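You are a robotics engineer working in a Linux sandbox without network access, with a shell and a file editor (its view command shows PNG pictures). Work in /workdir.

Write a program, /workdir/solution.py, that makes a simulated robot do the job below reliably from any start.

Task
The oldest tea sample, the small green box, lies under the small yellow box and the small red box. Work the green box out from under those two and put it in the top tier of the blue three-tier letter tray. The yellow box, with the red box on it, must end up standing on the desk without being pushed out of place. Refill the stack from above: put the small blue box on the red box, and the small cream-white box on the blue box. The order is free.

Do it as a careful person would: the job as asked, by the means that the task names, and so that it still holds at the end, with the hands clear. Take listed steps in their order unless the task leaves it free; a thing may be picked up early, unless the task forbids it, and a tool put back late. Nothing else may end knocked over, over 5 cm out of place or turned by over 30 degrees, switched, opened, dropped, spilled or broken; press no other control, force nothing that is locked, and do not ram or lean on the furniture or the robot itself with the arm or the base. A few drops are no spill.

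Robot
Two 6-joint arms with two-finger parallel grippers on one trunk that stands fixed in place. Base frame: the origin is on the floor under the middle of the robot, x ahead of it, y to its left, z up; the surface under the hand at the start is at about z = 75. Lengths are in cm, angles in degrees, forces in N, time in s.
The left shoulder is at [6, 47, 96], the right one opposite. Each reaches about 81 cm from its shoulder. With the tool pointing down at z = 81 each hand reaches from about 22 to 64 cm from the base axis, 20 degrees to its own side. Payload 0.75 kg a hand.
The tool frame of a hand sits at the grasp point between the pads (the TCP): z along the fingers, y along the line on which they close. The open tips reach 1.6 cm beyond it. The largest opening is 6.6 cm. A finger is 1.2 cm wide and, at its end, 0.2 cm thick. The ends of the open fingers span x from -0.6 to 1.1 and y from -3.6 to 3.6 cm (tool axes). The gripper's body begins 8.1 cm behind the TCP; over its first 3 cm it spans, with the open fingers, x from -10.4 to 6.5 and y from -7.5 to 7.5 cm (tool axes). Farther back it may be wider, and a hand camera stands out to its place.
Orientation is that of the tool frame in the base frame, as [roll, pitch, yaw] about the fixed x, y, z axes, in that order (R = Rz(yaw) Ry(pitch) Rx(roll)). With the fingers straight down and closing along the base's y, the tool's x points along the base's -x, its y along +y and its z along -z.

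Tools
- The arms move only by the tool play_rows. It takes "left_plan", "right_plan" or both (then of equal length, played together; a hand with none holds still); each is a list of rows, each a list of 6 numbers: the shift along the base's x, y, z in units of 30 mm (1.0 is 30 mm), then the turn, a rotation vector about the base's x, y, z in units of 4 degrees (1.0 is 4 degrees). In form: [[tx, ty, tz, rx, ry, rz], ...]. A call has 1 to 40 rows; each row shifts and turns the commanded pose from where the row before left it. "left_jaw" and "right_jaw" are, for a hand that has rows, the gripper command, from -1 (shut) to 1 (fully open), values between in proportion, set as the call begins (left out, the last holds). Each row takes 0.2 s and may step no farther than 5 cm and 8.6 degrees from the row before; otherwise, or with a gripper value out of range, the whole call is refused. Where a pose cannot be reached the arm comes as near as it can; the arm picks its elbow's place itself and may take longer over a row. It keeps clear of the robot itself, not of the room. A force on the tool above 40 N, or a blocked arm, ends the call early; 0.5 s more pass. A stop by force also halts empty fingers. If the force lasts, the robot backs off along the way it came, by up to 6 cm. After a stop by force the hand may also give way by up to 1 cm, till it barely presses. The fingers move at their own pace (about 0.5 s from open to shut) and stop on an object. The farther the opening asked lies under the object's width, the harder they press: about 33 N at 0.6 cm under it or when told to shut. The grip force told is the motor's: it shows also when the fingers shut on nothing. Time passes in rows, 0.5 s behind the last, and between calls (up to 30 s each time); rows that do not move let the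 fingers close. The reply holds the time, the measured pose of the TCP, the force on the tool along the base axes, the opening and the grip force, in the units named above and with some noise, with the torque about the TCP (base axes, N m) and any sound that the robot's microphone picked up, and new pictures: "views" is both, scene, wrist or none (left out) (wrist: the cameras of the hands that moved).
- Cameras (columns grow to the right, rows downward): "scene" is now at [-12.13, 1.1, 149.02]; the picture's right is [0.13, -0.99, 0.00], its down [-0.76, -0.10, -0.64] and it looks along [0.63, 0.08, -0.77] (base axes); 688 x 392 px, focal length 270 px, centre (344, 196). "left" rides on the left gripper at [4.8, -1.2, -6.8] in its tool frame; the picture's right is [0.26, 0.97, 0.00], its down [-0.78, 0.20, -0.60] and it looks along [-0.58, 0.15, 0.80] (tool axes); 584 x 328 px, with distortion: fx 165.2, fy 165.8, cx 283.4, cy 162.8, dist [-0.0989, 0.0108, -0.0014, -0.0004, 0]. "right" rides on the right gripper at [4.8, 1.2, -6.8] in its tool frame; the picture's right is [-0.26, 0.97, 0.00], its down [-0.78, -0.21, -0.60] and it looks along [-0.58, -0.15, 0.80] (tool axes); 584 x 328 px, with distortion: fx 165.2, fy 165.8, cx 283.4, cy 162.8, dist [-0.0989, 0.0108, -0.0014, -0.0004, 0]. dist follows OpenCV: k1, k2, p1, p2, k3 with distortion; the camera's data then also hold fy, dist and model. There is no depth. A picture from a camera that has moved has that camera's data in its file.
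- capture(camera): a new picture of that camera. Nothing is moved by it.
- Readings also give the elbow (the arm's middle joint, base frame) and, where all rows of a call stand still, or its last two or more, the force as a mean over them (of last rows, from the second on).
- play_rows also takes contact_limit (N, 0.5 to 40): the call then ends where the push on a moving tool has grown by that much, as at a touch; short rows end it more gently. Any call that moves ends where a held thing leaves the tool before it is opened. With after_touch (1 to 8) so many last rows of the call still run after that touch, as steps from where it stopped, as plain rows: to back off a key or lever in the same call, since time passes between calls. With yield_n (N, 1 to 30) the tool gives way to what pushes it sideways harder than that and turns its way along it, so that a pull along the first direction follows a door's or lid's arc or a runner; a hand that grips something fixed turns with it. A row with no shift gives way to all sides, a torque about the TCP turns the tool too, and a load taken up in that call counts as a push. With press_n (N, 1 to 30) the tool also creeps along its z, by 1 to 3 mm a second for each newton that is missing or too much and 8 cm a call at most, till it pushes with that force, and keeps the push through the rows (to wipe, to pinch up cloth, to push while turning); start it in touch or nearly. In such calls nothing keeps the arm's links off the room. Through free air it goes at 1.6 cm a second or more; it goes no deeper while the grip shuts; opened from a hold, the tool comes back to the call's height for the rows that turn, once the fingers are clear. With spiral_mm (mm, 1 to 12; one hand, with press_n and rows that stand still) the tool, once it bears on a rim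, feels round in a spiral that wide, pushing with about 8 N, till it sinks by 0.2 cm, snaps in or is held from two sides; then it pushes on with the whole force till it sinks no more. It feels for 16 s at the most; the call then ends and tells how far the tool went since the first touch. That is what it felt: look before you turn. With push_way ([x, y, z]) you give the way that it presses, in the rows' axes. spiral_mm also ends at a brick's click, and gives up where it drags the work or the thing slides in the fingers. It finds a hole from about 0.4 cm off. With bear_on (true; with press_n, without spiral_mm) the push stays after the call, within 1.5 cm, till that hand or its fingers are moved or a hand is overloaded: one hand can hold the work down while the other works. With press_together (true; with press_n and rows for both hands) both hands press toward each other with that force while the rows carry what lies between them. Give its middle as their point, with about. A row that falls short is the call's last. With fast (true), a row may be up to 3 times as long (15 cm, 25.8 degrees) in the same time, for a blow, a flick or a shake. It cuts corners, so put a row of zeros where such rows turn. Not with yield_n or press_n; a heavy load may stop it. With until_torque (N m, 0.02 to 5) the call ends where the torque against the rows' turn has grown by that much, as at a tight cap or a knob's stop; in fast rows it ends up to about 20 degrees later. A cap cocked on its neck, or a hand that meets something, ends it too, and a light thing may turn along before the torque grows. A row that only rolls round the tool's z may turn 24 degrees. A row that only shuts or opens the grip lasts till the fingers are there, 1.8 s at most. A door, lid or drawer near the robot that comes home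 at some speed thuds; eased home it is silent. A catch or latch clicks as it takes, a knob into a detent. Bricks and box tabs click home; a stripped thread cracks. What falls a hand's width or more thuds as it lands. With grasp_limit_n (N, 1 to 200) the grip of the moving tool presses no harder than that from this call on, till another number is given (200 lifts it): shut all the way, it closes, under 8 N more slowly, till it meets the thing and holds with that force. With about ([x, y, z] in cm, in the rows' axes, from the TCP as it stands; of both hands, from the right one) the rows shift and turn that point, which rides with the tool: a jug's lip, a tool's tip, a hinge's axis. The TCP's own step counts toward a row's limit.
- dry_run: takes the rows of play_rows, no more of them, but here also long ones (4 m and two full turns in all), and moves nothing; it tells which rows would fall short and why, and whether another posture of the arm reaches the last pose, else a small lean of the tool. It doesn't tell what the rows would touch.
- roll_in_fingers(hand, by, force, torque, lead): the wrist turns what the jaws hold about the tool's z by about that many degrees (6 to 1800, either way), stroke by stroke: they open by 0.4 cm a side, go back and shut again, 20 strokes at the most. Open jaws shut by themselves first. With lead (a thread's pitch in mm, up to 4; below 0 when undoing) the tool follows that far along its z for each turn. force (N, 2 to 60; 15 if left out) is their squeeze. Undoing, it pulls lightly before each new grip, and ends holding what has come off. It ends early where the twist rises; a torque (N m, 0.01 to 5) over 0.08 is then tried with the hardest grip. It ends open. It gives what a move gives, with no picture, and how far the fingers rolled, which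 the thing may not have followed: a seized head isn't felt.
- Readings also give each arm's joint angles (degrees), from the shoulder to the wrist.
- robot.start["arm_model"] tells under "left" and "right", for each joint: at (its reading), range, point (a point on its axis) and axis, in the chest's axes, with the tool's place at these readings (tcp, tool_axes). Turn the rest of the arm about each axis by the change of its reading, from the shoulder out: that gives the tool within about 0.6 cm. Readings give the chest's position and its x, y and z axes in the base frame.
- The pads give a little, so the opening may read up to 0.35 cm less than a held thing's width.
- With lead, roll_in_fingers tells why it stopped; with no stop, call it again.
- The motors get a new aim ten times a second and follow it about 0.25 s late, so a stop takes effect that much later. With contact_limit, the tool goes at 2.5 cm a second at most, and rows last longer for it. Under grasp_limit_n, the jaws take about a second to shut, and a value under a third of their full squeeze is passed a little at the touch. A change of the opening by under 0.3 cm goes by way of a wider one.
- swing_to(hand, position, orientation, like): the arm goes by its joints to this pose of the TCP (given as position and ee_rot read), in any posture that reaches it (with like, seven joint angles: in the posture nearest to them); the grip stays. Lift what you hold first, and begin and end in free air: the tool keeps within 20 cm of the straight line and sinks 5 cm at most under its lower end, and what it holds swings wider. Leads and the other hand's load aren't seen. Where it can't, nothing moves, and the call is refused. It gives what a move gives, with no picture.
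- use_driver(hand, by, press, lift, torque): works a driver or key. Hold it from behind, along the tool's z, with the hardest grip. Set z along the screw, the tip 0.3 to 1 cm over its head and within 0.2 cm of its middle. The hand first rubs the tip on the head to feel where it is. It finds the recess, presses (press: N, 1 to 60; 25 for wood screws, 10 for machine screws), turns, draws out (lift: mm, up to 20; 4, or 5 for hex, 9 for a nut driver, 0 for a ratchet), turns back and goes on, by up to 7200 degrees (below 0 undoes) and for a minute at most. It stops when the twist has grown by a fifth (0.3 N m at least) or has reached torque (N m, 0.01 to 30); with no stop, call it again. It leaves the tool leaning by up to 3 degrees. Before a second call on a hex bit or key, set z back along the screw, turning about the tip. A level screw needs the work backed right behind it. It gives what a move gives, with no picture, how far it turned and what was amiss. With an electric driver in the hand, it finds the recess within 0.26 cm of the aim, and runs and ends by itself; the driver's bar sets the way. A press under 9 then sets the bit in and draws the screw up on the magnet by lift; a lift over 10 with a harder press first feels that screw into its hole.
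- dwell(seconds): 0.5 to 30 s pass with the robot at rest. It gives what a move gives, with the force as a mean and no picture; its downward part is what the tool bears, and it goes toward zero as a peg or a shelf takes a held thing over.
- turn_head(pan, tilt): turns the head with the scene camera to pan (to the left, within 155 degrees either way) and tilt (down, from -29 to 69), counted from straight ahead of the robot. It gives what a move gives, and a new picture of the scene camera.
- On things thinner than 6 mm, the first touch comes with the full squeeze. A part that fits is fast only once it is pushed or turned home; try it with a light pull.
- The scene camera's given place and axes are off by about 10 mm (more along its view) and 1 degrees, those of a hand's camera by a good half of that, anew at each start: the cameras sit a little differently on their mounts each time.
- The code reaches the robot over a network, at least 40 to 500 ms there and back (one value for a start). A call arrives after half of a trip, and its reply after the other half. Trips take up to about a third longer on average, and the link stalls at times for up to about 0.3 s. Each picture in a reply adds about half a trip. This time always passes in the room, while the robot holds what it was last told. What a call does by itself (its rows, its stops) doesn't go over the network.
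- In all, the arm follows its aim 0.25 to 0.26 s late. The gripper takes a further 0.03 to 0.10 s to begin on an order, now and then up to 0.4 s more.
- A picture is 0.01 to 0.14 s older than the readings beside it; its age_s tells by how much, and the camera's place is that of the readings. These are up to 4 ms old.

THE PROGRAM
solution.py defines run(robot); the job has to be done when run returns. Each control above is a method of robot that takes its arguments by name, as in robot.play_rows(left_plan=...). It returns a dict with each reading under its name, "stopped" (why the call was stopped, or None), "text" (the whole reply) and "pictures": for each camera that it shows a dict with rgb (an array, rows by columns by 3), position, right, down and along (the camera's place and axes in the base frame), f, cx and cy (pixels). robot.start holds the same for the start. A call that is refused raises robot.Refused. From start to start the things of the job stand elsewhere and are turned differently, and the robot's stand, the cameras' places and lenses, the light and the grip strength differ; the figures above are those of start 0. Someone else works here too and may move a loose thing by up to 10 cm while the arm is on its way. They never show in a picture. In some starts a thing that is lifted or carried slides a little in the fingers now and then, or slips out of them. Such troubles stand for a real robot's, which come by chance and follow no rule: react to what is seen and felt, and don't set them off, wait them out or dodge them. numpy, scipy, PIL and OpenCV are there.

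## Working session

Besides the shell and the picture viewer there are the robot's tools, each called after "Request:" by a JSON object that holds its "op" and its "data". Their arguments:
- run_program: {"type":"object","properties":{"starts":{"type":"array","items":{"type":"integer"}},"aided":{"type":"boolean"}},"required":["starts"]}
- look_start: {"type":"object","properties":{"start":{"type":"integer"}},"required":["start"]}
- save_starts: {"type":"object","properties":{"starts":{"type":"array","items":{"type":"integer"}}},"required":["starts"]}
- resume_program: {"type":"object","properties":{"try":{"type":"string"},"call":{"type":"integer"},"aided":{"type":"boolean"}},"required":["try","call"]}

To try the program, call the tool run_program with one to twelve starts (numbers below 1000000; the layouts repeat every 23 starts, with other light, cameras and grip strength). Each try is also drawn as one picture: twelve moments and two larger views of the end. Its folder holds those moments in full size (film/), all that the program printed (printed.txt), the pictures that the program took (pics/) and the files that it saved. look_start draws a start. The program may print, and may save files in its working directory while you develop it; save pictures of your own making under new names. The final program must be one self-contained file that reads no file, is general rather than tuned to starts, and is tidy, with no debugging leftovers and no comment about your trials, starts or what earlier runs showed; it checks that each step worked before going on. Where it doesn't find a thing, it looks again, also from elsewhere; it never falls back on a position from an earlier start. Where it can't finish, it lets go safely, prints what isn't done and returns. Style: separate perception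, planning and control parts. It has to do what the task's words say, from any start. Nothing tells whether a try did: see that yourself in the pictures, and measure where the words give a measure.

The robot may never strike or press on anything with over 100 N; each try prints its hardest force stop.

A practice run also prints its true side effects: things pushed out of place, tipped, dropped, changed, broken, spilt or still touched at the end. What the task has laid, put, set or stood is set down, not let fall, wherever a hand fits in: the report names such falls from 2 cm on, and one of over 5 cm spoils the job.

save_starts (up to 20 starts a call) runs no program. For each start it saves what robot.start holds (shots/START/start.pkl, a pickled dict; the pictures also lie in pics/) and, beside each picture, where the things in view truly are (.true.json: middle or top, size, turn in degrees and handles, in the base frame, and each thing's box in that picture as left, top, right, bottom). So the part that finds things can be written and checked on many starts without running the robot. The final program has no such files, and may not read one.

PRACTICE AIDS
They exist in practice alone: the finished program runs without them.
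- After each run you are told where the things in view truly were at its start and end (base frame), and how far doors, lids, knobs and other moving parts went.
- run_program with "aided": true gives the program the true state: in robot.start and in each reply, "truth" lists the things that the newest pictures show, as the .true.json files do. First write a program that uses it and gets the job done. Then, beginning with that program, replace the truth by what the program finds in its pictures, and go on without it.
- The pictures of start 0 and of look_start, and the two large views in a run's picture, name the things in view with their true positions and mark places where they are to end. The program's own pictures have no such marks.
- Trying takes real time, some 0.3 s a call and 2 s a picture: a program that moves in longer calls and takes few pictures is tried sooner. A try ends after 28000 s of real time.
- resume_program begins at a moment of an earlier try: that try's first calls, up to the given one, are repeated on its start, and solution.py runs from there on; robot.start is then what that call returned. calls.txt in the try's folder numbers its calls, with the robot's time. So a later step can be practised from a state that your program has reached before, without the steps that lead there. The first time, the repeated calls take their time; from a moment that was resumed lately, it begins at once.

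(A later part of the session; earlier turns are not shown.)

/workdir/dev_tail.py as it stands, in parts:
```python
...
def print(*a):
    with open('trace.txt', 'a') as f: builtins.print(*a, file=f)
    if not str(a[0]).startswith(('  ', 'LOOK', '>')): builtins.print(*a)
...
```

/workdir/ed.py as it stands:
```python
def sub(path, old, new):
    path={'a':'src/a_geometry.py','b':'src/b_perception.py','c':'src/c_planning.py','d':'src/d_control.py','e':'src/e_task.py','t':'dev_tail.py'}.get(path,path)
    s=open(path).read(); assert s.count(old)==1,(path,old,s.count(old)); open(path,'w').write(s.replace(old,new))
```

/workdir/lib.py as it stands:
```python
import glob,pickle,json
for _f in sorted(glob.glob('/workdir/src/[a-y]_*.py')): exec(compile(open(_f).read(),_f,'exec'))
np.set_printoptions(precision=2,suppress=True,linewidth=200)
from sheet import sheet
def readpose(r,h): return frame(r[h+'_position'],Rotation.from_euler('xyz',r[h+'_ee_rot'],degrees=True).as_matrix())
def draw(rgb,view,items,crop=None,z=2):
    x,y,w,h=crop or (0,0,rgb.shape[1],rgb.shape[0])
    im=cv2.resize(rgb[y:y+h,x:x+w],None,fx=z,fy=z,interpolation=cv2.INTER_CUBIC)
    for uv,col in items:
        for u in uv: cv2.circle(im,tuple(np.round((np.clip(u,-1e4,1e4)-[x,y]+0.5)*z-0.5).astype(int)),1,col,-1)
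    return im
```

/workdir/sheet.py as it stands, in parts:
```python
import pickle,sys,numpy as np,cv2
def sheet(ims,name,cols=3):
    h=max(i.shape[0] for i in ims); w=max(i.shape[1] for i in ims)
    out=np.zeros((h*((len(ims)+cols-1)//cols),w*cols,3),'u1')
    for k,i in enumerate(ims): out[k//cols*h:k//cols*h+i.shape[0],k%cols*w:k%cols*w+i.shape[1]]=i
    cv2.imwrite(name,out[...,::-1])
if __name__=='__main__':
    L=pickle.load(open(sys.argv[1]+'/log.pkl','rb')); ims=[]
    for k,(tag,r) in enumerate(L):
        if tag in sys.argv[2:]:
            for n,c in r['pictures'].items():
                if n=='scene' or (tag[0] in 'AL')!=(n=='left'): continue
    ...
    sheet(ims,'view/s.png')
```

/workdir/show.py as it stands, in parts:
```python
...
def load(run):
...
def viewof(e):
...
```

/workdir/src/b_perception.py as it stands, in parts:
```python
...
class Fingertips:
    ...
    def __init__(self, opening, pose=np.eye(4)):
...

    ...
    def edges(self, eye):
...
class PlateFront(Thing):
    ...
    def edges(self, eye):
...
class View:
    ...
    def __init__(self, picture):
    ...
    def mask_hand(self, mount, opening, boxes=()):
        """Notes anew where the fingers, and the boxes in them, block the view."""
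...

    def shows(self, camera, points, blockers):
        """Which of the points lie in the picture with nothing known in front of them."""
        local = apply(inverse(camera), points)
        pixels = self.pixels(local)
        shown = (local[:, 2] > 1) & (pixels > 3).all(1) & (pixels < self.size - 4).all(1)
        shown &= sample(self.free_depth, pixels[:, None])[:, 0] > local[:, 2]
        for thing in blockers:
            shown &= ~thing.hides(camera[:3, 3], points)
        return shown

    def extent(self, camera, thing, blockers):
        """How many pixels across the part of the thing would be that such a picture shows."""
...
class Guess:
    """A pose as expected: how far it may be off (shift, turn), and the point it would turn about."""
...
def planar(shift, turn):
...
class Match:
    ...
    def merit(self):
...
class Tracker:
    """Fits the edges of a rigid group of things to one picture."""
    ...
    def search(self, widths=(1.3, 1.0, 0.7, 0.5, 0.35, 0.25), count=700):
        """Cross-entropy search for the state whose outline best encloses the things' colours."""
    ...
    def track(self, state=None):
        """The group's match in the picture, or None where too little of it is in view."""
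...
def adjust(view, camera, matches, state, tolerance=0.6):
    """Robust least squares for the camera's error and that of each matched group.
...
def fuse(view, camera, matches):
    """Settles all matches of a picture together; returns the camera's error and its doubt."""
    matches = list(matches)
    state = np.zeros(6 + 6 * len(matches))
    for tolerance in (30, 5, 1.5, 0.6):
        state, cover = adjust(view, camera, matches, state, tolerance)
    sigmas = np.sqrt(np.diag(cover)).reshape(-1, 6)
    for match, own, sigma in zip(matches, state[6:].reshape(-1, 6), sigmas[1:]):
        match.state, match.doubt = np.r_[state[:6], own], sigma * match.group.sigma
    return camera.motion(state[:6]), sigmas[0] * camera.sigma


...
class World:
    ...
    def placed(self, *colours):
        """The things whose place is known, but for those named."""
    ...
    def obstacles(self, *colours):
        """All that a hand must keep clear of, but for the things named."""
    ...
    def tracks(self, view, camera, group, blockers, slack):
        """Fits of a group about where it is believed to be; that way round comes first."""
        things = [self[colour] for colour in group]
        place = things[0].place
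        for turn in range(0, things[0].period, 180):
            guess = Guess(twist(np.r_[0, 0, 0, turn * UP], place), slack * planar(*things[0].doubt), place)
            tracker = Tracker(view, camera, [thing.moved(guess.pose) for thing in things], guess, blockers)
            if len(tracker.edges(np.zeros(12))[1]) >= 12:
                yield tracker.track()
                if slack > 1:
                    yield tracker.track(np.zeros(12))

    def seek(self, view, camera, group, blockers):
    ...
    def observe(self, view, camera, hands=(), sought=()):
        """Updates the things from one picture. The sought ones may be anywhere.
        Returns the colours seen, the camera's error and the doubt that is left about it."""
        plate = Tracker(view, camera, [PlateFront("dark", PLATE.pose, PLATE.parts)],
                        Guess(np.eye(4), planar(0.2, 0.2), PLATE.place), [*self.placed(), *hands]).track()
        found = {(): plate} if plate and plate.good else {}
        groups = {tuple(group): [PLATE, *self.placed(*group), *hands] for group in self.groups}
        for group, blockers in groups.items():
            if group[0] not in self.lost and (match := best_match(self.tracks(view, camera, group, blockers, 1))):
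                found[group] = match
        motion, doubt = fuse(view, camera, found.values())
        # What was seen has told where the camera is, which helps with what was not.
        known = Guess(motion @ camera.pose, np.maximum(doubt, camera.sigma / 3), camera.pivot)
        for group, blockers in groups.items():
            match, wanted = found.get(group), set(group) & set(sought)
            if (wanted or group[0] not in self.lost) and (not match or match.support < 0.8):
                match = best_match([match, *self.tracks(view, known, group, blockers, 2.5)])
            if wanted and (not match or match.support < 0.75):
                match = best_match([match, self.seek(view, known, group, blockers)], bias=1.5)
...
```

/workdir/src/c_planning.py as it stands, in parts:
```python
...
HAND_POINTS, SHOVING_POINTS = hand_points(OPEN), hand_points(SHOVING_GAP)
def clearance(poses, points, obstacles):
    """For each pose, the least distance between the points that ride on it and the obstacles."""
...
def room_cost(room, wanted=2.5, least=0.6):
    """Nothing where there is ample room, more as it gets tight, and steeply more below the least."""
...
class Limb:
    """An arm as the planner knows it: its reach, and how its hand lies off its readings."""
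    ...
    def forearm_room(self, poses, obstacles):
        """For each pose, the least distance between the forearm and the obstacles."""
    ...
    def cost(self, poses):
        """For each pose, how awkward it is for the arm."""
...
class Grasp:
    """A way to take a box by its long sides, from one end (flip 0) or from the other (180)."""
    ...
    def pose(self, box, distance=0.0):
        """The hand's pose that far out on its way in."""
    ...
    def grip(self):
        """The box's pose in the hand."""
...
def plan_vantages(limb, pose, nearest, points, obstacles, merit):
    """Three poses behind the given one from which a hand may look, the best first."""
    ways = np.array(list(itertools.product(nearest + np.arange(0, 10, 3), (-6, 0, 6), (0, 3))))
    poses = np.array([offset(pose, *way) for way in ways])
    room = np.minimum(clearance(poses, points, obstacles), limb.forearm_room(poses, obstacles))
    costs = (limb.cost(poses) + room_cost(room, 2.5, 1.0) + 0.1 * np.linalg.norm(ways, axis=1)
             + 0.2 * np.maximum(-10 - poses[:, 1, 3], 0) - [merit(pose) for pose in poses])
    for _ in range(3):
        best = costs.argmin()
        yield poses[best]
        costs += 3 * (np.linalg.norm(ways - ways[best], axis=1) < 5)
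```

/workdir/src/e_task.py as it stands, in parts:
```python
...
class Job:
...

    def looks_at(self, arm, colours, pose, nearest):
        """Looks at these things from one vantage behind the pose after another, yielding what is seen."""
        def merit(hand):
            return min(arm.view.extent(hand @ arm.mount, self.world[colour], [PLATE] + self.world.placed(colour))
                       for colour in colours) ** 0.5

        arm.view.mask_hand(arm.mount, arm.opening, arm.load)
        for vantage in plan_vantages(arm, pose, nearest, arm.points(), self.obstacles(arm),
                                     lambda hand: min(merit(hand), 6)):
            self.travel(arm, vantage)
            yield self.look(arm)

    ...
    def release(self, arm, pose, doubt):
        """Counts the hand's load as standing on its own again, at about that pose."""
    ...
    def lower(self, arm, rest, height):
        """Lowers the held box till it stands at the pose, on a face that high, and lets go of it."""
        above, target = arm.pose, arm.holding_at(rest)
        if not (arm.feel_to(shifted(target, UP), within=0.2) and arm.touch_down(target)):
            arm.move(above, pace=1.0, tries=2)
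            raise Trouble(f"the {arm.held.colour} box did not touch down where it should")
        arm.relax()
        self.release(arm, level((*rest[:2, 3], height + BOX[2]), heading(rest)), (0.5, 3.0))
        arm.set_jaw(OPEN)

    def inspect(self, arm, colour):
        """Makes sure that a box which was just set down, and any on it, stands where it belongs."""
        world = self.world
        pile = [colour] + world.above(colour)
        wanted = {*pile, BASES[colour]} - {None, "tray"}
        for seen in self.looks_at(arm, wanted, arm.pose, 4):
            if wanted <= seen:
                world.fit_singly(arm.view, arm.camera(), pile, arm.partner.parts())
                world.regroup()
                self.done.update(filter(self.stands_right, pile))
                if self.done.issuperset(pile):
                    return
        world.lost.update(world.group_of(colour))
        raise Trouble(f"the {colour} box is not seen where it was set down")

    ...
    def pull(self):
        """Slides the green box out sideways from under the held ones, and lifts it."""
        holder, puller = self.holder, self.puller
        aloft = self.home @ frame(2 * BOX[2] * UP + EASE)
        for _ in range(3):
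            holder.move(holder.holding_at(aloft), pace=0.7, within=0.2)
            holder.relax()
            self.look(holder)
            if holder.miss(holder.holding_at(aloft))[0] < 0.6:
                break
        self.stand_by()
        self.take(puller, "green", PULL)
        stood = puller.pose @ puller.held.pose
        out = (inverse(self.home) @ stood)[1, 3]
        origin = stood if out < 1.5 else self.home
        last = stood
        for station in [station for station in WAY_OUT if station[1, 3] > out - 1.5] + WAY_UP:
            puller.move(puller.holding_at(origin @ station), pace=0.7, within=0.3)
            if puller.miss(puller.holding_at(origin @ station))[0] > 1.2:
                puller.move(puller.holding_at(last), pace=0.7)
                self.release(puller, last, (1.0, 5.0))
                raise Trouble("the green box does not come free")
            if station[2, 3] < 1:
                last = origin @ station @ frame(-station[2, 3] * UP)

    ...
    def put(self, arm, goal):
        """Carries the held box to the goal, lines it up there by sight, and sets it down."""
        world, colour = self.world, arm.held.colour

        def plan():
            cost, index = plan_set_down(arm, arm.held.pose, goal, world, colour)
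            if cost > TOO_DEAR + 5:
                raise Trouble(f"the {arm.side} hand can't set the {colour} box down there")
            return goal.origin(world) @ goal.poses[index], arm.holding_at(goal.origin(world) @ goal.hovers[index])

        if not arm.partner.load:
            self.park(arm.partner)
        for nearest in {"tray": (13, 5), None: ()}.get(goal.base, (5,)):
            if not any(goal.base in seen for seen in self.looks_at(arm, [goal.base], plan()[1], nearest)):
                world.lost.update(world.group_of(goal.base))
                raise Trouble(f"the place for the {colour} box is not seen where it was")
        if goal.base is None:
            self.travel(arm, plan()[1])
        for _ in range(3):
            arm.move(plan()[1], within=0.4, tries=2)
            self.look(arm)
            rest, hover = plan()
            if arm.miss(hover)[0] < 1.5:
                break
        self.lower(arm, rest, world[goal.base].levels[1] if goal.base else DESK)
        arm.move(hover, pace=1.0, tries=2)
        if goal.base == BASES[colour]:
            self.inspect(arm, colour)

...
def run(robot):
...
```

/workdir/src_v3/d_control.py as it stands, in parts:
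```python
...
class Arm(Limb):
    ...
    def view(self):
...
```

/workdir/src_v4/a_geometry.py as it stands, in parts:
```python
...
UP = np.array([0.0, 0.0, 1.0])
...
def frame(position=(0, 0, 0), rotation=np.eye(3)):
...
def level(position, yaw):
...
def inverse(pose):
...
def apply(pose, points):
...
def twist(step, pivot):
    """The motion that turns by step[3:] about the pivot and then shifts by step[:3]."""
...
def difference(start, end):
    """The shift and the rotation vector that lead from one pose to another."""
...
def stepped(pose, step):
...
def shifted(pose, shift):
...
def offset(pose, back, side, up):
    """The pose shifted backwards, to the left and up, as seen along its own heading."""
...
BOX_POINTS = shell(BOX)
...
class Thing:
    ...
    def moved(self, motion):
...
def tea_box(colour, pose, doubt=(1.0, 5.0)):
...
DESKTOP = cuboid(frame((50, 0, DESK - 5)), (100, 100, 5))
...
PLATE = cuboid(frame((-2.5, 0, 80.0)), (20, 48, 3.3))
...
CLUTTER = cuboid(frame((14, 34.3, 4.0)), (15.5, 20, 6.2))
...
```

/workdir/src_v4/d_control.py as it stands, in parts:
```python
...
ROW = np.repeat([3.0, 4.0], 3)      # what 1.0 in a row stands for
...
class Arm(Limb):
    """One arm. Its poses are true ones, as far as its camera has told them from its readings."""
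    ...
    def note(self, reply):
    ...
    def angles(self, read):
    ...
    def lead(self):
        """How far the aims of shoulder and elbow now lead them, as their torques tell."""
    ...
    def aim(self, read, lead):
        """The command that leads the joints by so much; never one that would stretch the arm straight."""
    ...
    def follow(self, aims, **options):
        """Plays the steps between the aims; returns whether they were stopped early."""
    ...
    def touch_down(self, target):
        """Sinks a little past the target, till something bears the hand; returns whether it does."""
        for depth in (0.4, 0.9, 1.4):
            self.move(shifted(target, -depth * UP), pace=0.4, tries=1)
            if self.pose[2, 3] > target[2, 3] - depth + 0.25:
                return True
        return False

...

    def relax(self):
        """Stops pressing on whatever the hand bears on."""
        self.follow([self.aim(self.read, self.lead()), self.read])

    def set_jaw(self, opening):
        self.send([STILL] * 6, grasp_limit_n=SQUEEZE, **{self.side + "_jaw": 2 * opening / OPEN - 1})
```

View /workdir/view/s.png

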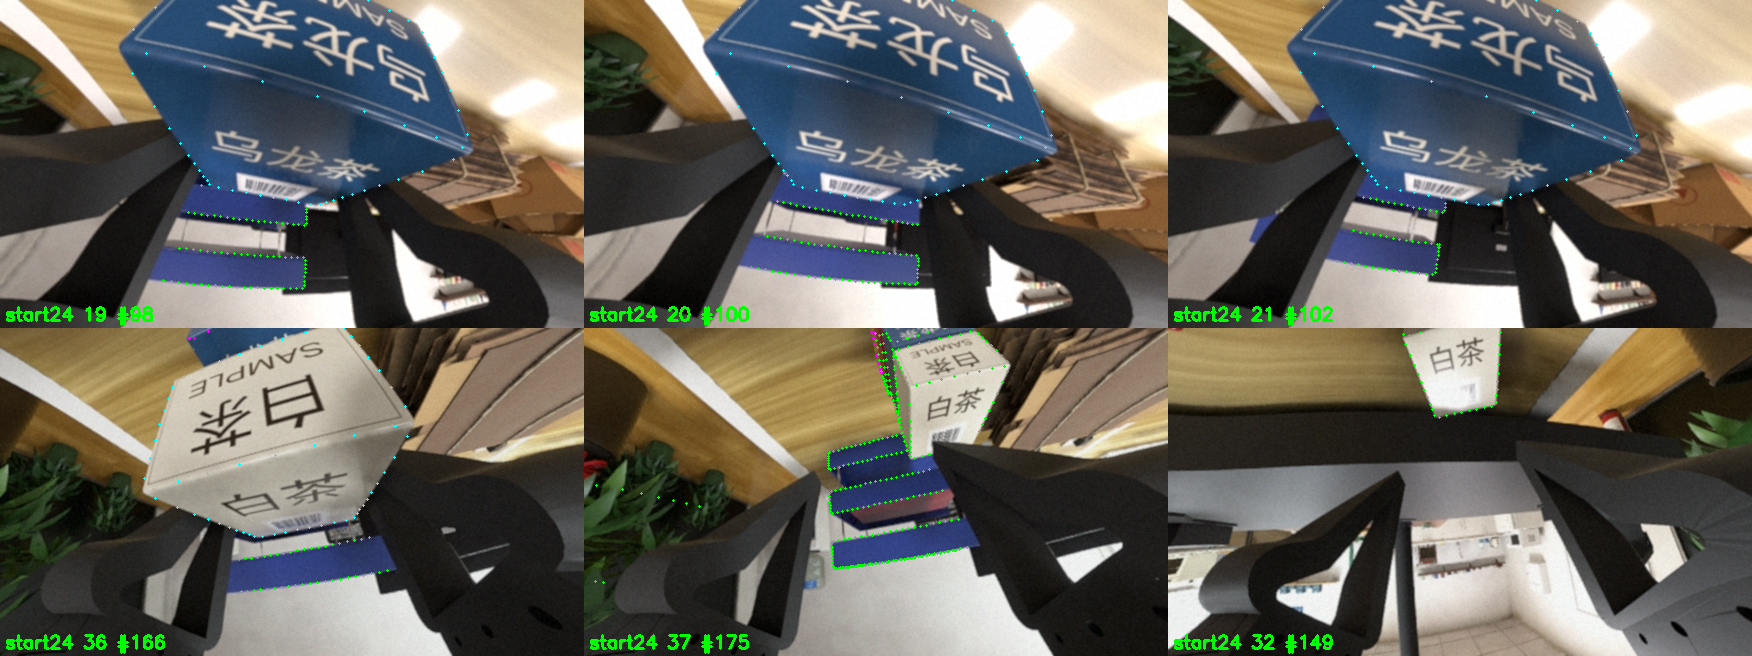

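```bash
cd /workdir && cat > t_lead.py <<'E'
from lib import *
import sys
C=pickle.load(open(f'runs/{sys.argv[1]}/calls.pkl','rb')); h=sys.argv[2]
A=Arm.__new__(Arm); Limb.__init__(A,h)
cmd=readpose(C[0][2],h)
for n,(name,kw,r) in enumerate(C):
    for row in kw.get(h+'_plan',[]): cmd=stepped(cmd,np.array(row)*ROW)
    A.note(r)
    if int(sys.argv[3])<=n<=int(sys.argv[4]): print(n,'read',A.angles(A.read),'cmd-read',A.angles(cmd)-A.angles(A.read),'lead',A.lead(),'diff',A.angles(cmd)-A.angles(A.read)-A.lead(),'cart',difference(A.read,cmd))
E
python3 t_lead.py 015_start38 left 14 27;  python3 t_lead.py 015_start38 left 55 66; cat fric3.py | head -50
```

```text
14 read [43.71 60.51] cmd-read [-1.3  -1.46] lead [-1.68 -0.34] diff [ 0.39 -1.12] cart [ 0.33 -0.35  1.83 -1.39 -1.35  0.12]
15 read [43.58 60.46] cmd-read [-1.08 -1.55] lead [-1.3  -0.08] diff [ 0.22 -1.47] cart [ 0.27 -0.42  1.69 -1.33 -1.19  0.15]
16 read [43.54 60.43] cmd-read [-1.04 -1.52] lead [-1.31 -0.15] diff [ 0.27 -1.38] cart [ 0.26 -0.41  1.65 -1.33 -1.09  0.15]
17 read [44.21 62.42] cmd-read [ 1.4  -1.09] lead [0.85 0.39] diff [ 0.55 -1.48] cart [ 0.12 -0.15 -0.69  0.84  0.23 -0.14]
18 read [45.79 64.24] cmd-read [ 1.41 -1.53] lead [0.91 0.42] diff [ 0.5  -1.95] cart [ 0.18 -0.18 -0.5   0.84  0.14 -0.5 ]
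19 read [46.97 65.44] cmd-read [ 1.58 -1.87] lead [0.86 0.4 ] diff [ 0.72 -2.27] cart [ 0.17 -0.26 -0.49  0.89  0.19 -0.55]
20 read [49.09 66.14] cmd-read [ 1.24 -1.84] lead [0.78 0.03] diff [ 0.46 -1.86] cart [ 0.12 -0.35 -0.22  0.52  0.2  -0.37]
21 read [49.11 66.19] cmd-read [ 1.22 -1.89] lead [0.81 0.34] diff [ 0.42 -2.23] cart [ 0.13 -0.32 -0.18  0.62  0.19 -0.39]
22 read [47.59 64.93] cmd-read [-1.02 -2.7 ] lead [-1.81 -0.56] diff [ 0.79 -2.14] cart [ 0.59 -0.86  2.18 -1.6  -1.51 -0.32]
23 read [52.17 56.92] cmd-read [ 1.61 -3.04] lead [ 0.7  -0.48] diff [ 0.92 -2.56] cart [ 0.57 -0.35  0.02  0.3   0.11 -0.29]
24 read [52.17 55.72] cmd-read [-0.67 -2.12] lead [-1.23 -0.55] diff [ 0.56 -1.58] cart [ 0.58 -0.56  1.64 -1.38 -1.17 -0.21]
25 read [52.12 56.91] cmd-read [-1.06 -1.55] lead [-1.49  0.32] diff [ 0.42 -1.87] cart [ 0.35 -0.46  1.72 -1.24 -0.94 -0.29]
26 read [52.15 57.02] cmd-read [ 0.37 -1.95] lead [-0.21  0.25] diff [ 0.58 -2.2 ] cart [ 0.24 -0.38  0.63 -0.25 -0.09 -0.31]
27 read [52.13 57.12] cmd-read [ 0.39 -2.05] lead [-0.15  0.36] diff [ 0.55 -2.4 ] cart [ 0.26 -0.39  0.66 -0.25 -0.09 -0.31]
55 read [51.98 57.48] cmd-read [ 0.53 -2.41] lead [-0.2  -0.04] diff [ 0.74 -2.36] cart [ 0.39 -0.42  0.7  -0.25 -0.19 -0.31]
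56 read [51.98 57.48] cmd-read [ 0.53 -2.41] lead [-0.2  -0.04] diff [ 0.74 -2.37] cart [ 0.39 -0.42  0.7  -0.25 -0.19 -0.31]
57 read [50.01 67.25] cmd-read [-0.8  -1.82] lead [-1.57  0.33] diff [ 0.77 -2.15] cart [ 0.45 -0.82  1.54 -1.49 -1.01 -0.13]
58 read [50.29 66.9 ] cmd-read [ 1.45 -2.29] lead [ 0.74 -0.3 ] diff [ 0.71 -1.99] cart [ 0.41 -0.63 -0.22 -0.11 -0.19 -0.04]
59 read [51.2  67.34] cmd-read [ 1.48 -1.62] lead [0.89 0.4 ] diff [ 0.59 -2.02] cart [ 0.22 -0.18 -0.55  0.56  0.41 -0.12]
60 read [52.   67.98] cmd-read [ 1.52 -1.9 ] lead [0.85 0.4 ] diff [ 0.67 -2.31] cart [ 0.37 -0.2  -0.45  0.45  0.43  0.08]
61 read [53.25 67.97] cmd-read [ 1.78 -1.75] lead [2.05 0.52] diff [-0.27 -2.27] cart [ 0.3  -0.22 -0.78  0.47  0.24 -0.23]
62 read [53.21 67.21] cmd-read [-0.07 -1.68] lead [-0.03 -0.33] diff [-0.04 -1.34] cart [ 0.5  -0.46  0.81 -0.49 -0.63 -0.31]
63 read [53.18 67.15] cmd-read [-0.05 -1.62] lead [-0.14 -0.4 ] diff [ 0.1  -1.22] cart [ 0.46 -0.41  0.76 -0.39 -0.53 -0.33]
64 read [49.22 66.86] cmd-read [-1.01 -2.03] lead [-1.67 -0.53] diff [ 0.66 -1.5 ] cart [ 0.52 -0.84  1.83 -1.56 -1.31 -0.31]
65 read [46.44 65.31] cmd-read [-1.21 -1.81] lead [-1.74 -0.52] diff [ 0.53 -1.29] cart [ 0.36 -0.68  1.92 -1.5  -1.3  -0.18]
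66 read [43.94 63.31] cmd-read [-1.14 -1.96] lead [-1.7  -0.54] diff [ 0.56 -1.43] cart [ 0.33 -0.6   1.96 -1.59 -1.24 -0.22]
from fric import *
import glob
def pivots(side,read):
    wrist=read[:3,3]-20*read[:3,2]; out=wrist-SHOULDER[side]; span=np.linalg.norm(out)
    axis=np.cross([0,0,1],out); axis/=np.linalg.norm(axis)
    inner=np.degrees(np.arccos(np.clip((span**2+UPPER_ARM**2-FOREARM**2)/(2*span*UPPER_ARM),-1,1)))
    elbow=SHOULDER[side]+rot(-inner*axis)@out*UPPER_ARM/span
    a=np.degrees([np.arccos((elbow-SHOULDER[side])[2]/UPPER_ARM),np.arccos((wrist-elbow)[2]/FOREARM)])
    a[0]*=np.sign((elbow-SHOULDER[side])[:2]@out[:2])
    return axis,np.array([SHOULDER[side],elbow]),wrist,np.array([a[0],a[1]-a[0]])
D=[]
for run in ('runs/010_start4','runs/010_start2','runs/009_start4','runs/009_start2'):
  for side in HANDS:
    S,ch=series(run,side)
    for e in S:
        ax,P,w,a=pivots(side,e['T']); F=np.array(e['r'].get(side+'_mean force',e['r'][side+'_wrist_force']))
        e['t']=np.cross(w-P,F)@ax/100; e['a']=a; e['ac']=pivots(side,e['cmd'])[3]; e['arm']=np.linalg.norm((e['T'][:3,3]-P)[:,:2],axis=1); e['warm']=np.linalg.norm((w-P)[:,:2],axis=1); e['el']=np.linalg.norm(P[1]-e['r'][side+'_elbow'])
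    for p,e in zip(S,S[1:]):
        D.append(np.r_[e['a']-p['a'],e['ac']-p['ac'],p['t'],e['t'],e['arm'],e['warm'],e['a'],run[5:8]=='010',e['el'],e['qr'][1:3]-p['qr'][1:3]])
D=np.array(D); print('elbow err',np.percentile(D[:,15],[50,90,100]))
sm=(abs(D[:,2:4])<2).all(1)&(D[:,14]>0)
for j in (0,1):
    dl=(D[:,2+j]-D[:,j])[sm]; dt=(D[:,6+j]-D[:,4+j])[sm]
    k=np.polyfit(dt,dl,1); print(j,'deg/Nm',k,'res',np.std(dl-np.polyval(k,dt)),'of',dl.std())
    dl=(D[:,2+j]-D[:,16+j])[sm];k=np.polyfit(dt,dl,1); print(j,' by joint reading',k,'res',np.std(dl-np.polyval(k,dt)),'of',dl.std())
    for sg in (1,-1):
        m=(D[:,j]*sg>0.45)
        for nm,x in (('arm',D[:,8+j]),('wrist arm',D[:,10+j])):
            k=np.polyfit(x[m],D[m,6+j],1); print('  dir',sg,nm,m.sum(),k.round(3).tolist(),'mean',D[m,6+j].mean().round(2),'res',np.std(D[m,6+j]-np.polyval(k,x[m])).round(2),np.percentile(x[m],[2,98]))
```

```bash
cd /workdir && cat > t_dbg.py <<'E'
from show import *
import lib
L=load('015_start24'); e=L[37]; W=copy.deepcopy(e['before']); v=viewof(e)
print(W['green'].place,W['green'].doubt,e['camera'].sigma)
bl=[PLATE,*W.placed('green'),*e['blockers']]
for slack in (1,2.5):
    things=[W['green']]; g=Guess(np.eye(4),slack*planar(*things[0].doubt),things[0].place)
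    t=Tracker(v,e['camera'],things,g,bl); print('in view',len(t.edges(np.zeros(12))[1])); s,b=t.search(); print(s,b)
    m=t.track(s); print(m and (m.state,m.support,m.seen))
seen,m,d=W.observe(v,e['camera'],e['blockers'])
for k,x in seen.items(): print(k,x.state,x.support,x.seen,x.group.sigma)
E
python3 t_dbg.py; cat > t_vant.py <<'E'
from show import *
import time
L=load('015_start24'); e=L[19]; W=e['before']; W.fixed.append(CLUTTER.moved(frame((32,5.8,77.25)))); v=viewof(e); _,mount,op=e['hand'][0]
for side,e in (('left',L[19]),('right',L[29])):
  limb=Limb(side); mount=e['hand'][0][1]
  for tilt,back in itertools.product((-10,10,30,50),(-1,0.5,2.2)):
    G=Grasp(0,tilt,back,0.7,0); box=tea_box('blue',G.grip()); v.mask_hand(mount,5.8,[box])
    hover=shifted(W['red'].pose,8*UP)@inverse(G.grip()); pts=np.vstack([HAND_POINTS,apply(box.pose,BOX_POINTS)]); obs=[DESKTOP]+W.obstacles()
    out=[]
    for ways in (itertools.product(5+np.arange(0,10,3),(-6,0,6),(0,3)),itertools.product((-6,-3,0,5,8,11,14),(-10,-6,0,6,10),(0,3,6))):
        ways=np.array(list(ways)); poses=np.array([offset(hover,*w) for w in ways])
        room=np.minimum(clearance(poses,pts,obs),limb.forearm_room(poses,obs))
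        ext=np.array([v.extent(p@mount,W['red'],[PLATE]+W.placed('red')) for p in poses])
        c=limb.cost(poses)+room_cost(room,2.5,1.0)+0.1*np.linalg.norm(ways,axis=1)-np.minimum(ext**.5,7)
        out.append(' '.join('%s:%.0f'%(ways[i],ext[i]) for i in np.argsort(c)[:2]))
    print(side,tilt,back,'hover cost %.1f'%limb.cost([hover])[0],' | '.join(out))
E
python3 t_vant.py
```

```text
[62.   -3.48 99.25] (np.float64(1.3833549505051628), np.float64(5.437581064394361)) [0.7  0.7  0.66 1.71 2.11 3.  ]
in view 36
[ 0.65 -0.32  2.18  0.01 -4.09  0.02 -0.83 -0.27 -0.28 -0.14 -0.18  0.34] 0.34573349085498795
(array([ 0.01, -0.  ,  1.76, -0.06, -4.42, -0.  , -0.02,  0.  ,  0.  ,  0.  ,  0.  ,  0.02]), np.float64(1.0), np.float64(16.394218993996155))
in view 36
[ 0.48 -0.12  2.2  -0.14 -4.01 -0.09 -1.29 -0.22 -0.49  0.27  0.05  0.21] 0.34354799282226134
(array([ 0.01, -0.  ,  1.76, -0.05, -4.42, -0.01, -0.04,  0.02,  0.  ,  0.  ,  0.  ,  0.05]), np.float64(1.0), np.float64(16.496557620408062))
tray [ 2.66 -0.1  -0.05 -0.3  -0.26  1.6   1.65  3.78  0.    0.    0.    1.34] 0.9928981198094775 139.8077823298828 [0.74 0.74 0.   0.   0.   2.9 ]
red [ 2.66 -0.1  -0.05 -0.3  -0.26  1.6   1.89  0.21  0.    0.    0.    2.48] 0.5581395348837209 24.0 [0.48 0.48 0.   0.   0.   2.06]
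blue [ 2.66 -0.1  -0.05 -0.3  -0.26  1.6   1.89  0.21  0.    0.    0.    2.48] 0.5581395348837209 24.0 [0.48 0.48 0.   0.   0.   2.06]
green [  2.66  -0.1   -0.05  -0.3   -0.26   1.6  -21.67  -8.58   0.     0.     0.    -0.94] 1.0 16.394218993996155 [1.38 1.38 0.   0.   0.   5.44]
white [ 2.66 -0.1  -0.05 -0.3  -0.26  1.6   2.85  0.4   0.    0.    0.    1.6 ] 0.9767441860465116 42.0 [0.5 0.5 0.  0.  0.  3. ]
left -10 -1 hover cost 0.0 [14  0  0]:28 [14 -6  0]:28 | [ 0 10  3]:60 [-3 10  3]:62
left -10 0.5 hover cost 0.0 [14  6  0]:26 [14  0  0]:18 | [-3  0  0]:47 [-6  0  0]:63
left -10 2.2 hover cost 0.0 [14  6  0]:19 [5 0 0]:0 | [-3  0  0]:61 [-3  0  3]:49
left 10 -1 hover cost 0.0 [5 0 0]:0 [5 0 3]:0 | [-3 -6  0]:72 [-3 -6  3]:59
left 10 0.5 hover cost 0.0 [5 0 0]:0 [5 0 3]:0 | [-3  0  0]:63 [-3  0  3]:51
left 10 2.2 hover cost 0.0 [5 6 3]:20 [5 6 0]:16 | [-3  0  0]:76 [-3  0  3]:73
left 30 -1 hover cost 0.0 [5 0 0]:0 [5 0 3]:0 | [ 0 -6  0]:64 [-3 -6  0]:75
left 30 0.5 hover cost 0.0 [5 6 3]:53 [5 6 0]:39 | [0 0 0]:59 [-3  0  0]:53
left 30 2.2 hover cost 0.0 [5 6 0]:58 [5 6 3]:61 | [0 0 0]:74 [-3  0  0]:72
left 50 -1 hover cost 0.0 [ 5 -6  3]:24 [ 5 -6  0]:4 | [ 0 -6  0]:64 [-3 -6  0]:59
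left 50 0.5 hover cost 0.0 [5 0 0]:50 [5 0 3]:47 | [0 0 0]:48 [-3  0  0]:48
left 50 2.2 hover cost 0.0 [5 0 0]:67 [5 0 3]:71 | [0 0 0]:86 [-3  0  0]:81
right -10 -1 hover cost 79.2 [14  0  0]:34 [14 -6  0]:31 | [  0 -10   0]:73 [  0 -10   3]:55
right -10 0.5 hover cost 60.3 [14 -6  0]:26 [14  0  0]:25 | [  0 -10   0]:58 [ -3 -10   0]:87
right -10 2.2 hover cost 40.3 [14 -6  0]:25 [14 -6  3]:12 | [ -3 -10   0]:76 [-3 -6  0]:70
right 10 -1 hover cost 2.5 [ 5 -6  0]:25 [ 5 -6  3]:2 | [ 0 -6  0]:78 [ 0 -6  3]:60
right 10 0.5 hover cost 1.4 [ 5 -6  0]:19 [ 5 -6  3]:17 | [ 0 -6  0]:79 [ 0 -6  3]:68
right 10 2.2 hover cost 0.7 [ 5 -6  3]:19 [ 5 -6  0]:16 | [ 0 -6  0]:71 [-3 -6  0]:90
right 30 -1 hover cost 0.2 [ 5 -6  0]:25 [ 5 -6  3]:10 | [  0 -10   0]:65 [  5 -10   0]:69
right 30 0.5 hover cost 0.1 [ 5 -6  3]:55 [ 5 -6  0]:46 | [0 0 0]:63 [0 0 3]:58
right 30 2.2 hover cost 0.0 [ 5 -6  0]:56 [ 5 -6  3]:59 | [0 0 0]:72 [0 0 3]:76
right 50 -1 hover cost 0.0 [ 5 -6  0]:25 [5 0 0]:20 | [0 0 0]:39 [-3  0  0]:39
right 50 0.5 hover cost 0.0 [5 0 0]:52 [5 0 3]:59 | [0 0 0]:65 [0 0 3]:63
right 50 2.2 hover cost 0.0 [5 0 0]:63 [5 0 3]:70 | [0 0 0]:84 [-3  0  0]:84
```

```bash
cd /workdir && cat > t_gate.py <<'E'
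from show import *
import lib
from multiprocessing import Pool
def job(run):
    out=[]
    for k,e in enumerate(load(run[5:])):
        W=copy.deepcopy(e['before']); seen,m,d=W.observe(viewof(e),e['camera'],e['blockers'],e['sought'])
        for g in W.groups:
            for c in g:
                if c in seen:
                    x=seen[c]; out.append((run[5:],k,c,np.abs(x.state[:6]).max(),np.linalg.norm(x.state[6:]),x.support,x.seen)); break
    return out
if __name__=='__main__':
    R=sum(Pool(2).map(job,sorted(glob.glob(sys.argv[1]))),[])
    A=np.array([r[3:5] for r in R]); print(len(R),np.percentile(A,[50,90,97,99,100],axis=0))
    for r in R:
        if r[3]>3 or r[4]>2.5: print(*r[:3],np.array(r[3:]))
E
OMP_NUM_THREADS=1 OPENBLAS_NUM_THREADS=1 python3 t_gate.py 'runs/01[45]*'
```

```text
773 [[ 0.61  0.35]
 [ 1.47  1.42]
 [ 2.1   3.12]
 [ 2.46  4.09]
 [ 2.7  23.32]]
014_start24 0 green [ 1.15  3.1   0.75 74.78]
014_start24 0 tray [  1.15   3.06   1.   178.36]
014_start24 7 white [ 2.36  3.2   0.88 14.  ]
014_start24 8 blue [ 1.12  2.96  1.   42.37]
014_start24 8 white [ 1.12  3.26  0.87 31.13]
014_start24 11 white [ 2.04  3.58  0.89 16.  ]
014_start24 12 blue [ 1.15  2.76  1.   42.34]
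014_start24 12 white [ 1.15  3.49  0.9  31.14]
014_start24 15 white [ 1.91  4.22  0.88 15.  ]
014_start24 16 white [ 1.65  5.23  1.   17.  ]
014_start24 31 white [ 2.34  2.5   1.   46.  ]
014_start29 0 green [ 0.99  3.2   0.73 75.74]
014_start29 0 blue [ 0.99  2.68  1.   45.58]
014_start29 0 white [ 0.99  4.04  0.98 40.11]
014_start29 0 tray [  0.99   3.15   1.   187.97]
014_start29 11 tray [ 0.26  4.78  1.   32.  ]
014_start29 17 blue [ 0.89  4.9   1.   50.  ]
014_start35 0 green [ 0.73  3.06  0.75 64.94]
014_start35 0 tray [  0.73   4.38   0.97 159.72]
014_start36 0 green [ 0.79  3.1   0.73 69.41]
014_start36 0 blue [ 0.79  3.04  1.   40.  ]
014_start36 0 tray [  0.79   3.04   0.99 172.11]
015_start24 0 green [ 1.15  3.12  0.73 73.03]
015_start24 0 tray [  1.15   3.08   0.98 175.44]
015_start24 37 tray [  2.66   4.33   0.99 139.81]
015_start24 37 red [ 2.66  3.12  0.56 24.  ]
015_start24 37 green [ 2.66 23.32  1.   16.39]
015_start24 37 white [ 2.66  3.29  0.98 42.  ]
015_start24 38 tray [  1.49   3.39   0.96 169.67]
015_start24 38 yellow [  1.49   2.54   0.94 120.18]
015_start29 0 green [ 1.07  3.31  0.76 77.78]
015_start29 0 blue [ 1.07  2.54  0.98 44.61]
015_start29 0 white [ 1.07  4.    0.93 40.1 ]
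015_start29 0 tray [  1.07   3.14   0.99 187.73]
015_start29 16 yellow [ 1.22  4.47  0.64 39.  ]
015_start29 18 blue [ 0.77  2.52  0.97 44.41]
015_start29 23 tray [ 1.4   2.84  0.97 77.  ]
015_start37 0 blue [ 1.2   2.69  1.   44.58]
015_start37 0 tray [  1.2    3.15   1.   188.02]
015_start38 0 blue [ 1.46  3.61  1.   40.45]
015_start38 0 white [ 1.46  2.52  0.94 34.16]
015_start38 0 tray [  1.46   3.41   0.99 175.43]
```

```bash
cd /workdir && cat t_all.py t_find.py | head -70; ls shots | wc -l; grep -h "LOOK [01] " runs/01[345]*/trace.txt | grep -o "tray\[[^]]*\]" | tr '\n' ' '; cat t_flip.py
```

```text
# replay all looks of runs singly; compare with what was seen then
from show import *
import copy,time
from multiprocessing import Pool
def one(run):
    out=[]
    for k,e in enumerate(load(run)):
        v=viewof(e); W=copy.deepcopy(e['before']); W.fixed=[PLATE]; t=time.process_time()
        seen,mo,d=W.observe(v,e['camera'],e['blockers'],e['sought']); notes=[]
        for g in W.groups:
            c=g[0]; was=c in e['seen']; now=[x for x in g if x in seen]
            m=seen[now[0]] if now else None
            if m and m.missing: notes.append(f'MISSING {m.missing}')
            if was and not m: notes.append('-'+c)
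            elif m and not was: notes.append('+%s %.2f/%d d%.1f'%(c,m.support,m.seen,np.linalg.norm(W[c].place-e['before'][c].place)))
            elif m:
                dd=difference(e['after'][c].pose,W[c].pose)
                if np.linalg.norm(dd[:3])>0.4 or abs(wrap(dd[5],W[c].period))>3: notes.append('~%s %.2f/%d d%.1f %.0f'%(c,m.support,m.seen,np.linalg.norm(dd[:3]),dd[5]))
                elif m.support<0.7: notes.append('weak %s %.2f/%d'%(c,m.support,m.seen))
        if notes: out.append(f'{k}: '+', '.join(notes)+' (%.1fs)'%(time.process_time()-t))
    return run+'  '+' | '.join(out)
if __name__=='__main__':
    runs=[os.path.basename(r) for a in sys.argv[1:] for r in sorted(glob.glob('runs/'+a))] if (os:=__import__('os')) else 0
    with Pool(2) as p:
        for r in p.imap(one,runs): print(r)
from lib import *
import time,sys
def truth(i):
    d=json.load(open(f'shots/{i}/pics/000_scene.true.json'))['things']
    return d
ims=[]
for i in range(23):
    s=pickle.load(open(f'shots/{i}/start.pkl','rb')); v=View(s['pictures']['scene']); T=truth(i)
    tb=[np.r_[t['centre'],wrap(t['yaw']+90,180)] for t in T if t['name'].startswith('tea')]+[np.r_[t['top'][:2],75,0] for t in T if 'tier' in t['name']]
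    out=[]; cam=Guess(v.stated,spread(.3,.3),v.stated[:3,3]); items=[]; t0=time.time(); bl=[PLATE]
    for G in ([tea_box(c,frame((0,0,77.25+4.5*k))) for k,c in enumerate(('green','yellow','red'))],[letter_tray(frame((0,0,75)))],[tea_box('blue',frame((0,0,77.25)))],[tea_box('white',frame((0,0,77.25)))]):
        m=locate(v,cam,G,bl)
        if m is None: out.append('None'); continue
        P=m.motion@G[0].pose; t=min(tb,key=lambda t:np.linalg.norm(t[:3]-P[:3,3])); bl+=[g.at(m.motion@g.pose) for g in G]
        out.append('%s %5.1f %5.1f %4.0f s%.2f n%3.0f|'%(G[0].colour[0],*(P[:2,3]-t[:2]),wrap(heading(P)-t[3],180),m.support,m.seen))
        items.append((v.project(inverse(m.group.motion(m.state[6:]))@cam.motion(m.state[:6])@cam.pose,m.points),(0,255,0)))
    print(i,*out,round(time.time()-t0,1))
    c=v.project(v.stated,np.array([42,-3,85.])).astype(int)
    ims.append(draw(s['pictures']['scene']['rgb'],v,items,(c[0]-80,max(0,c[1]-100),160,180),2))
sheet(ims[:15],'view/s.png',5)
23
tray[s0.99 n181 65.2 2.1 0] tray[s0.99 n66 65.4 2.4 -0] tray[s0.96 n189 65.1 -3.6 0] tray[s0.98 n80 65.4 -3.3 -0] tray[s0.99 n188 65.1 3.5 0] tray[s1.00 n62 65.3 2.9 0] tray[s0.99 n181 65.1 1.8 -0] tray[s1.00 n57 65.2 2.3 0] tray[s0.99 n185 65.1 1.9 0] tray[s1.00 n85 65.2 1.9 0] tray[s1.00 n175 65.1 -1.9 0] tray[s1.00 n85 65.2 -2.4 0] tray[s0.99 n186 65.2 1.7 -0] tray[s1.00 n88 65.2 1.9 0] tray[s1.00 n179 65.2 2.6 0] tray[s1.00 n77 65.2 2.7 0] tray[s1.00 n178 65.2 2.2 0] tray[s0.99 n66 65.4 2.5 -0] tray[s1.00 n187 65.1 2.1 0] tray[s1.00 n63 65.3 2.2 0] tray[s0.97 n159 65.3 -0.9 0] tray[s0.95 n70 65.2 -1.4 0] tray[s0.99 n172 65.2 1.4 0] tray[s1.00 n63 65.3 1.5 -0] tray[s0.98 n175 65.3 2.2 0] tray[s0.99 n66 65.4 2.4 -0] tray[s0.99 n187 65.1 2.1 0] tray[s0.98 n62 65.3 2.2 0] tray[s1.00 n188 65.1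 3.6 0] tray[s0.98 n64 65.3 2.9 0] tray[s0.99 n175 65.1 1.5 0] tray[s1.00 n70 65.2 1.8 0] from show import *
for run in sys.argv[1:]:
    for k,e in enumerate(load(run)):
        v=viewof(e); W=e['after']; W.fixed=[PLATE]; out=[]
        for yaw in (0,180):
            t=letter_tray(level(W['tray'].place,wrap(heading(W['tray'].pose),180)+yaw),W['tray'].doubt)
            tr=Tracker(v,e['camera'],[t],Guess(np.eye(4),planar(*t.doubt),t.place),W.others('tray')+list(e['blockers']))
            m=tr.track() if len(tr.edges(np.zeros(12))[1])>=12 else None
            out.append('%.2f/%d/%d'%(m.support,m.seen,m.merit) if m else '-')
        print(k,*out,end=' | ')
    print()
```

```bash
cd /workdir && python3 - <<'E'
from ed import sub
sub('b','''    """Settles all matches of a picture together; returns the camera's error and its doubt."""
    matches = list(matches)
    state = np.zeros(6 + 6 * len(matches))
    for tolerance in (30, 5, 1.5, 0.6):
        state, cover = adjust(view, camera, matches, state, tolerance)
    sigmas = np.sqrt(np.diag(cover)).reshape(-1, 6)
    for match, own, sigma in zip(matches, state[6:].reshape(-1, 6), sigmas[1:]):
''','''    """Settles all matches of a picture together, and takes out of the dict any that doesn't go with
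    the rest. Returns the camera's error and its doubt."""
    state = np.zeros(6 + 6 * len(matches))
    for tolerance in (30, 5, 1.5, 0.6):
        state, cover = adjust(view, camera, matches.values(), state, tolerance)
    errors, sigmas = state[6:].reshape(-1, 6), np.sqrt(np.diag(cover)).reshape(-1, 6)
    strains = np.linalg.norm(errors, axis=1)
    if (strains > 7).any():
        del matches[list(matches)[strains.argmax()]]
        return fuse(view, camera, matches)
    for match, own, sigma in zip(matches.values(), errors, sigmas[1:]):
''')
s=open('src/b_perception.py').read().replace('fuse(view, camera, found.values())','fuse(view, camera, found)'); open('src/b_perception.py','w').write(s)
sub('b','''        """Fits of a group about where it is believed to be; that way round comes first."""
        things = [self[colour] for colour in group]
        place = things[0].place
        for turn in range(0, things[0].period, 180):
            guess = Guess(twist(np.r_[0, 0, 0, turn * UP], place), slack * planar(*things[0].doubt), place)
            tracker = Tracker(view, camera, [thing.moved(guess.pose) for thing in things], guess, blockers)
            if len(tracker.edges(np.zeros(12))[1]) >= 12:
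                yield tracker.track()
                if slack > 1:
                    yield tracker.track(np.zeros(12))
''','''        """Fits of a group about where it is believed to be, if enough of it should be in view."""
        things = [self[colour] for colour in group]
        guess = Guess(np.eye(4), slack * planar(*things[0].doubt), things[0].place)
        tracker = Tracker(view, camera, things, guess, blockers)
        if len(tracker.edges(np.zeros(12))[1]) >= 12:
            yield tracker.track()
            if slack > 1:
                yield tracker.track(np.zeros(12))
''')
sub('c','''    """Three poses behind the given one from which a hand may look, the best first."""
    ways = np.array(list(itertools.product(nearest + np.arange(0, 10, 3), (-6, 0, 6), (0, 3))))
''','''    """Three poses about the given one, at least so far behind it, from which a hand may look; the best first."""
    ways = np.array(list(itertools.product(nearest + np.arange(0, 19, 3), (-10, -6, 0, 6, 10), (0, 3))))
''')
sub('e','''def looks_at(self, arm, colours, pose, nearest):
        """Looks at these things from one vantage behind the pose after another''','''def looks_at(self, arm, colours, pose, nearest=-6):
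        """Looks at these things from one vantage about the pose after another''')
sub('e','min(merit(hand), 6)','min(merit(hand), 7)')
sub('e','self.looks_at(arm, wanted, arm.pose, 4)','self.looks_at(arm, wanted, arm.pose)')
sub('e','.get(goal.base, (5,))','.get(goal.base, (-6,))')
sub('d','''            if self.pose[2, 3] > target[2, 3] - depth + 0.25:
                return True
''','''            short = self.pose[2, 3] - target[2, 3] + depth
            if short > 0.25:
                self.follow([self.read, shifted(self.read, short * UP)])
                return True
''')
sub('d','''        """Sinks a little past the target, till something bears the hand; returns whether it does."""''','''        """Sinks a little past the target, till something bears the hand, and stops pressing on it.

        Returns whether anything does."""''')
sub('d','''    def relax(self):
        """Stops pressing on whatever the hand bears on."""
        self.follow([self.aim(self.read, self.lead()), self.read])

''','')
sub('e','''        arm.relax()
        self.release(arm, level(''','''        self.release(arm, level(''')
sub('e','''            holder.relax()
''','')
sub('e','''            arm.relax()
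''','')
E
./build.sh
```

```text
(no output)
```

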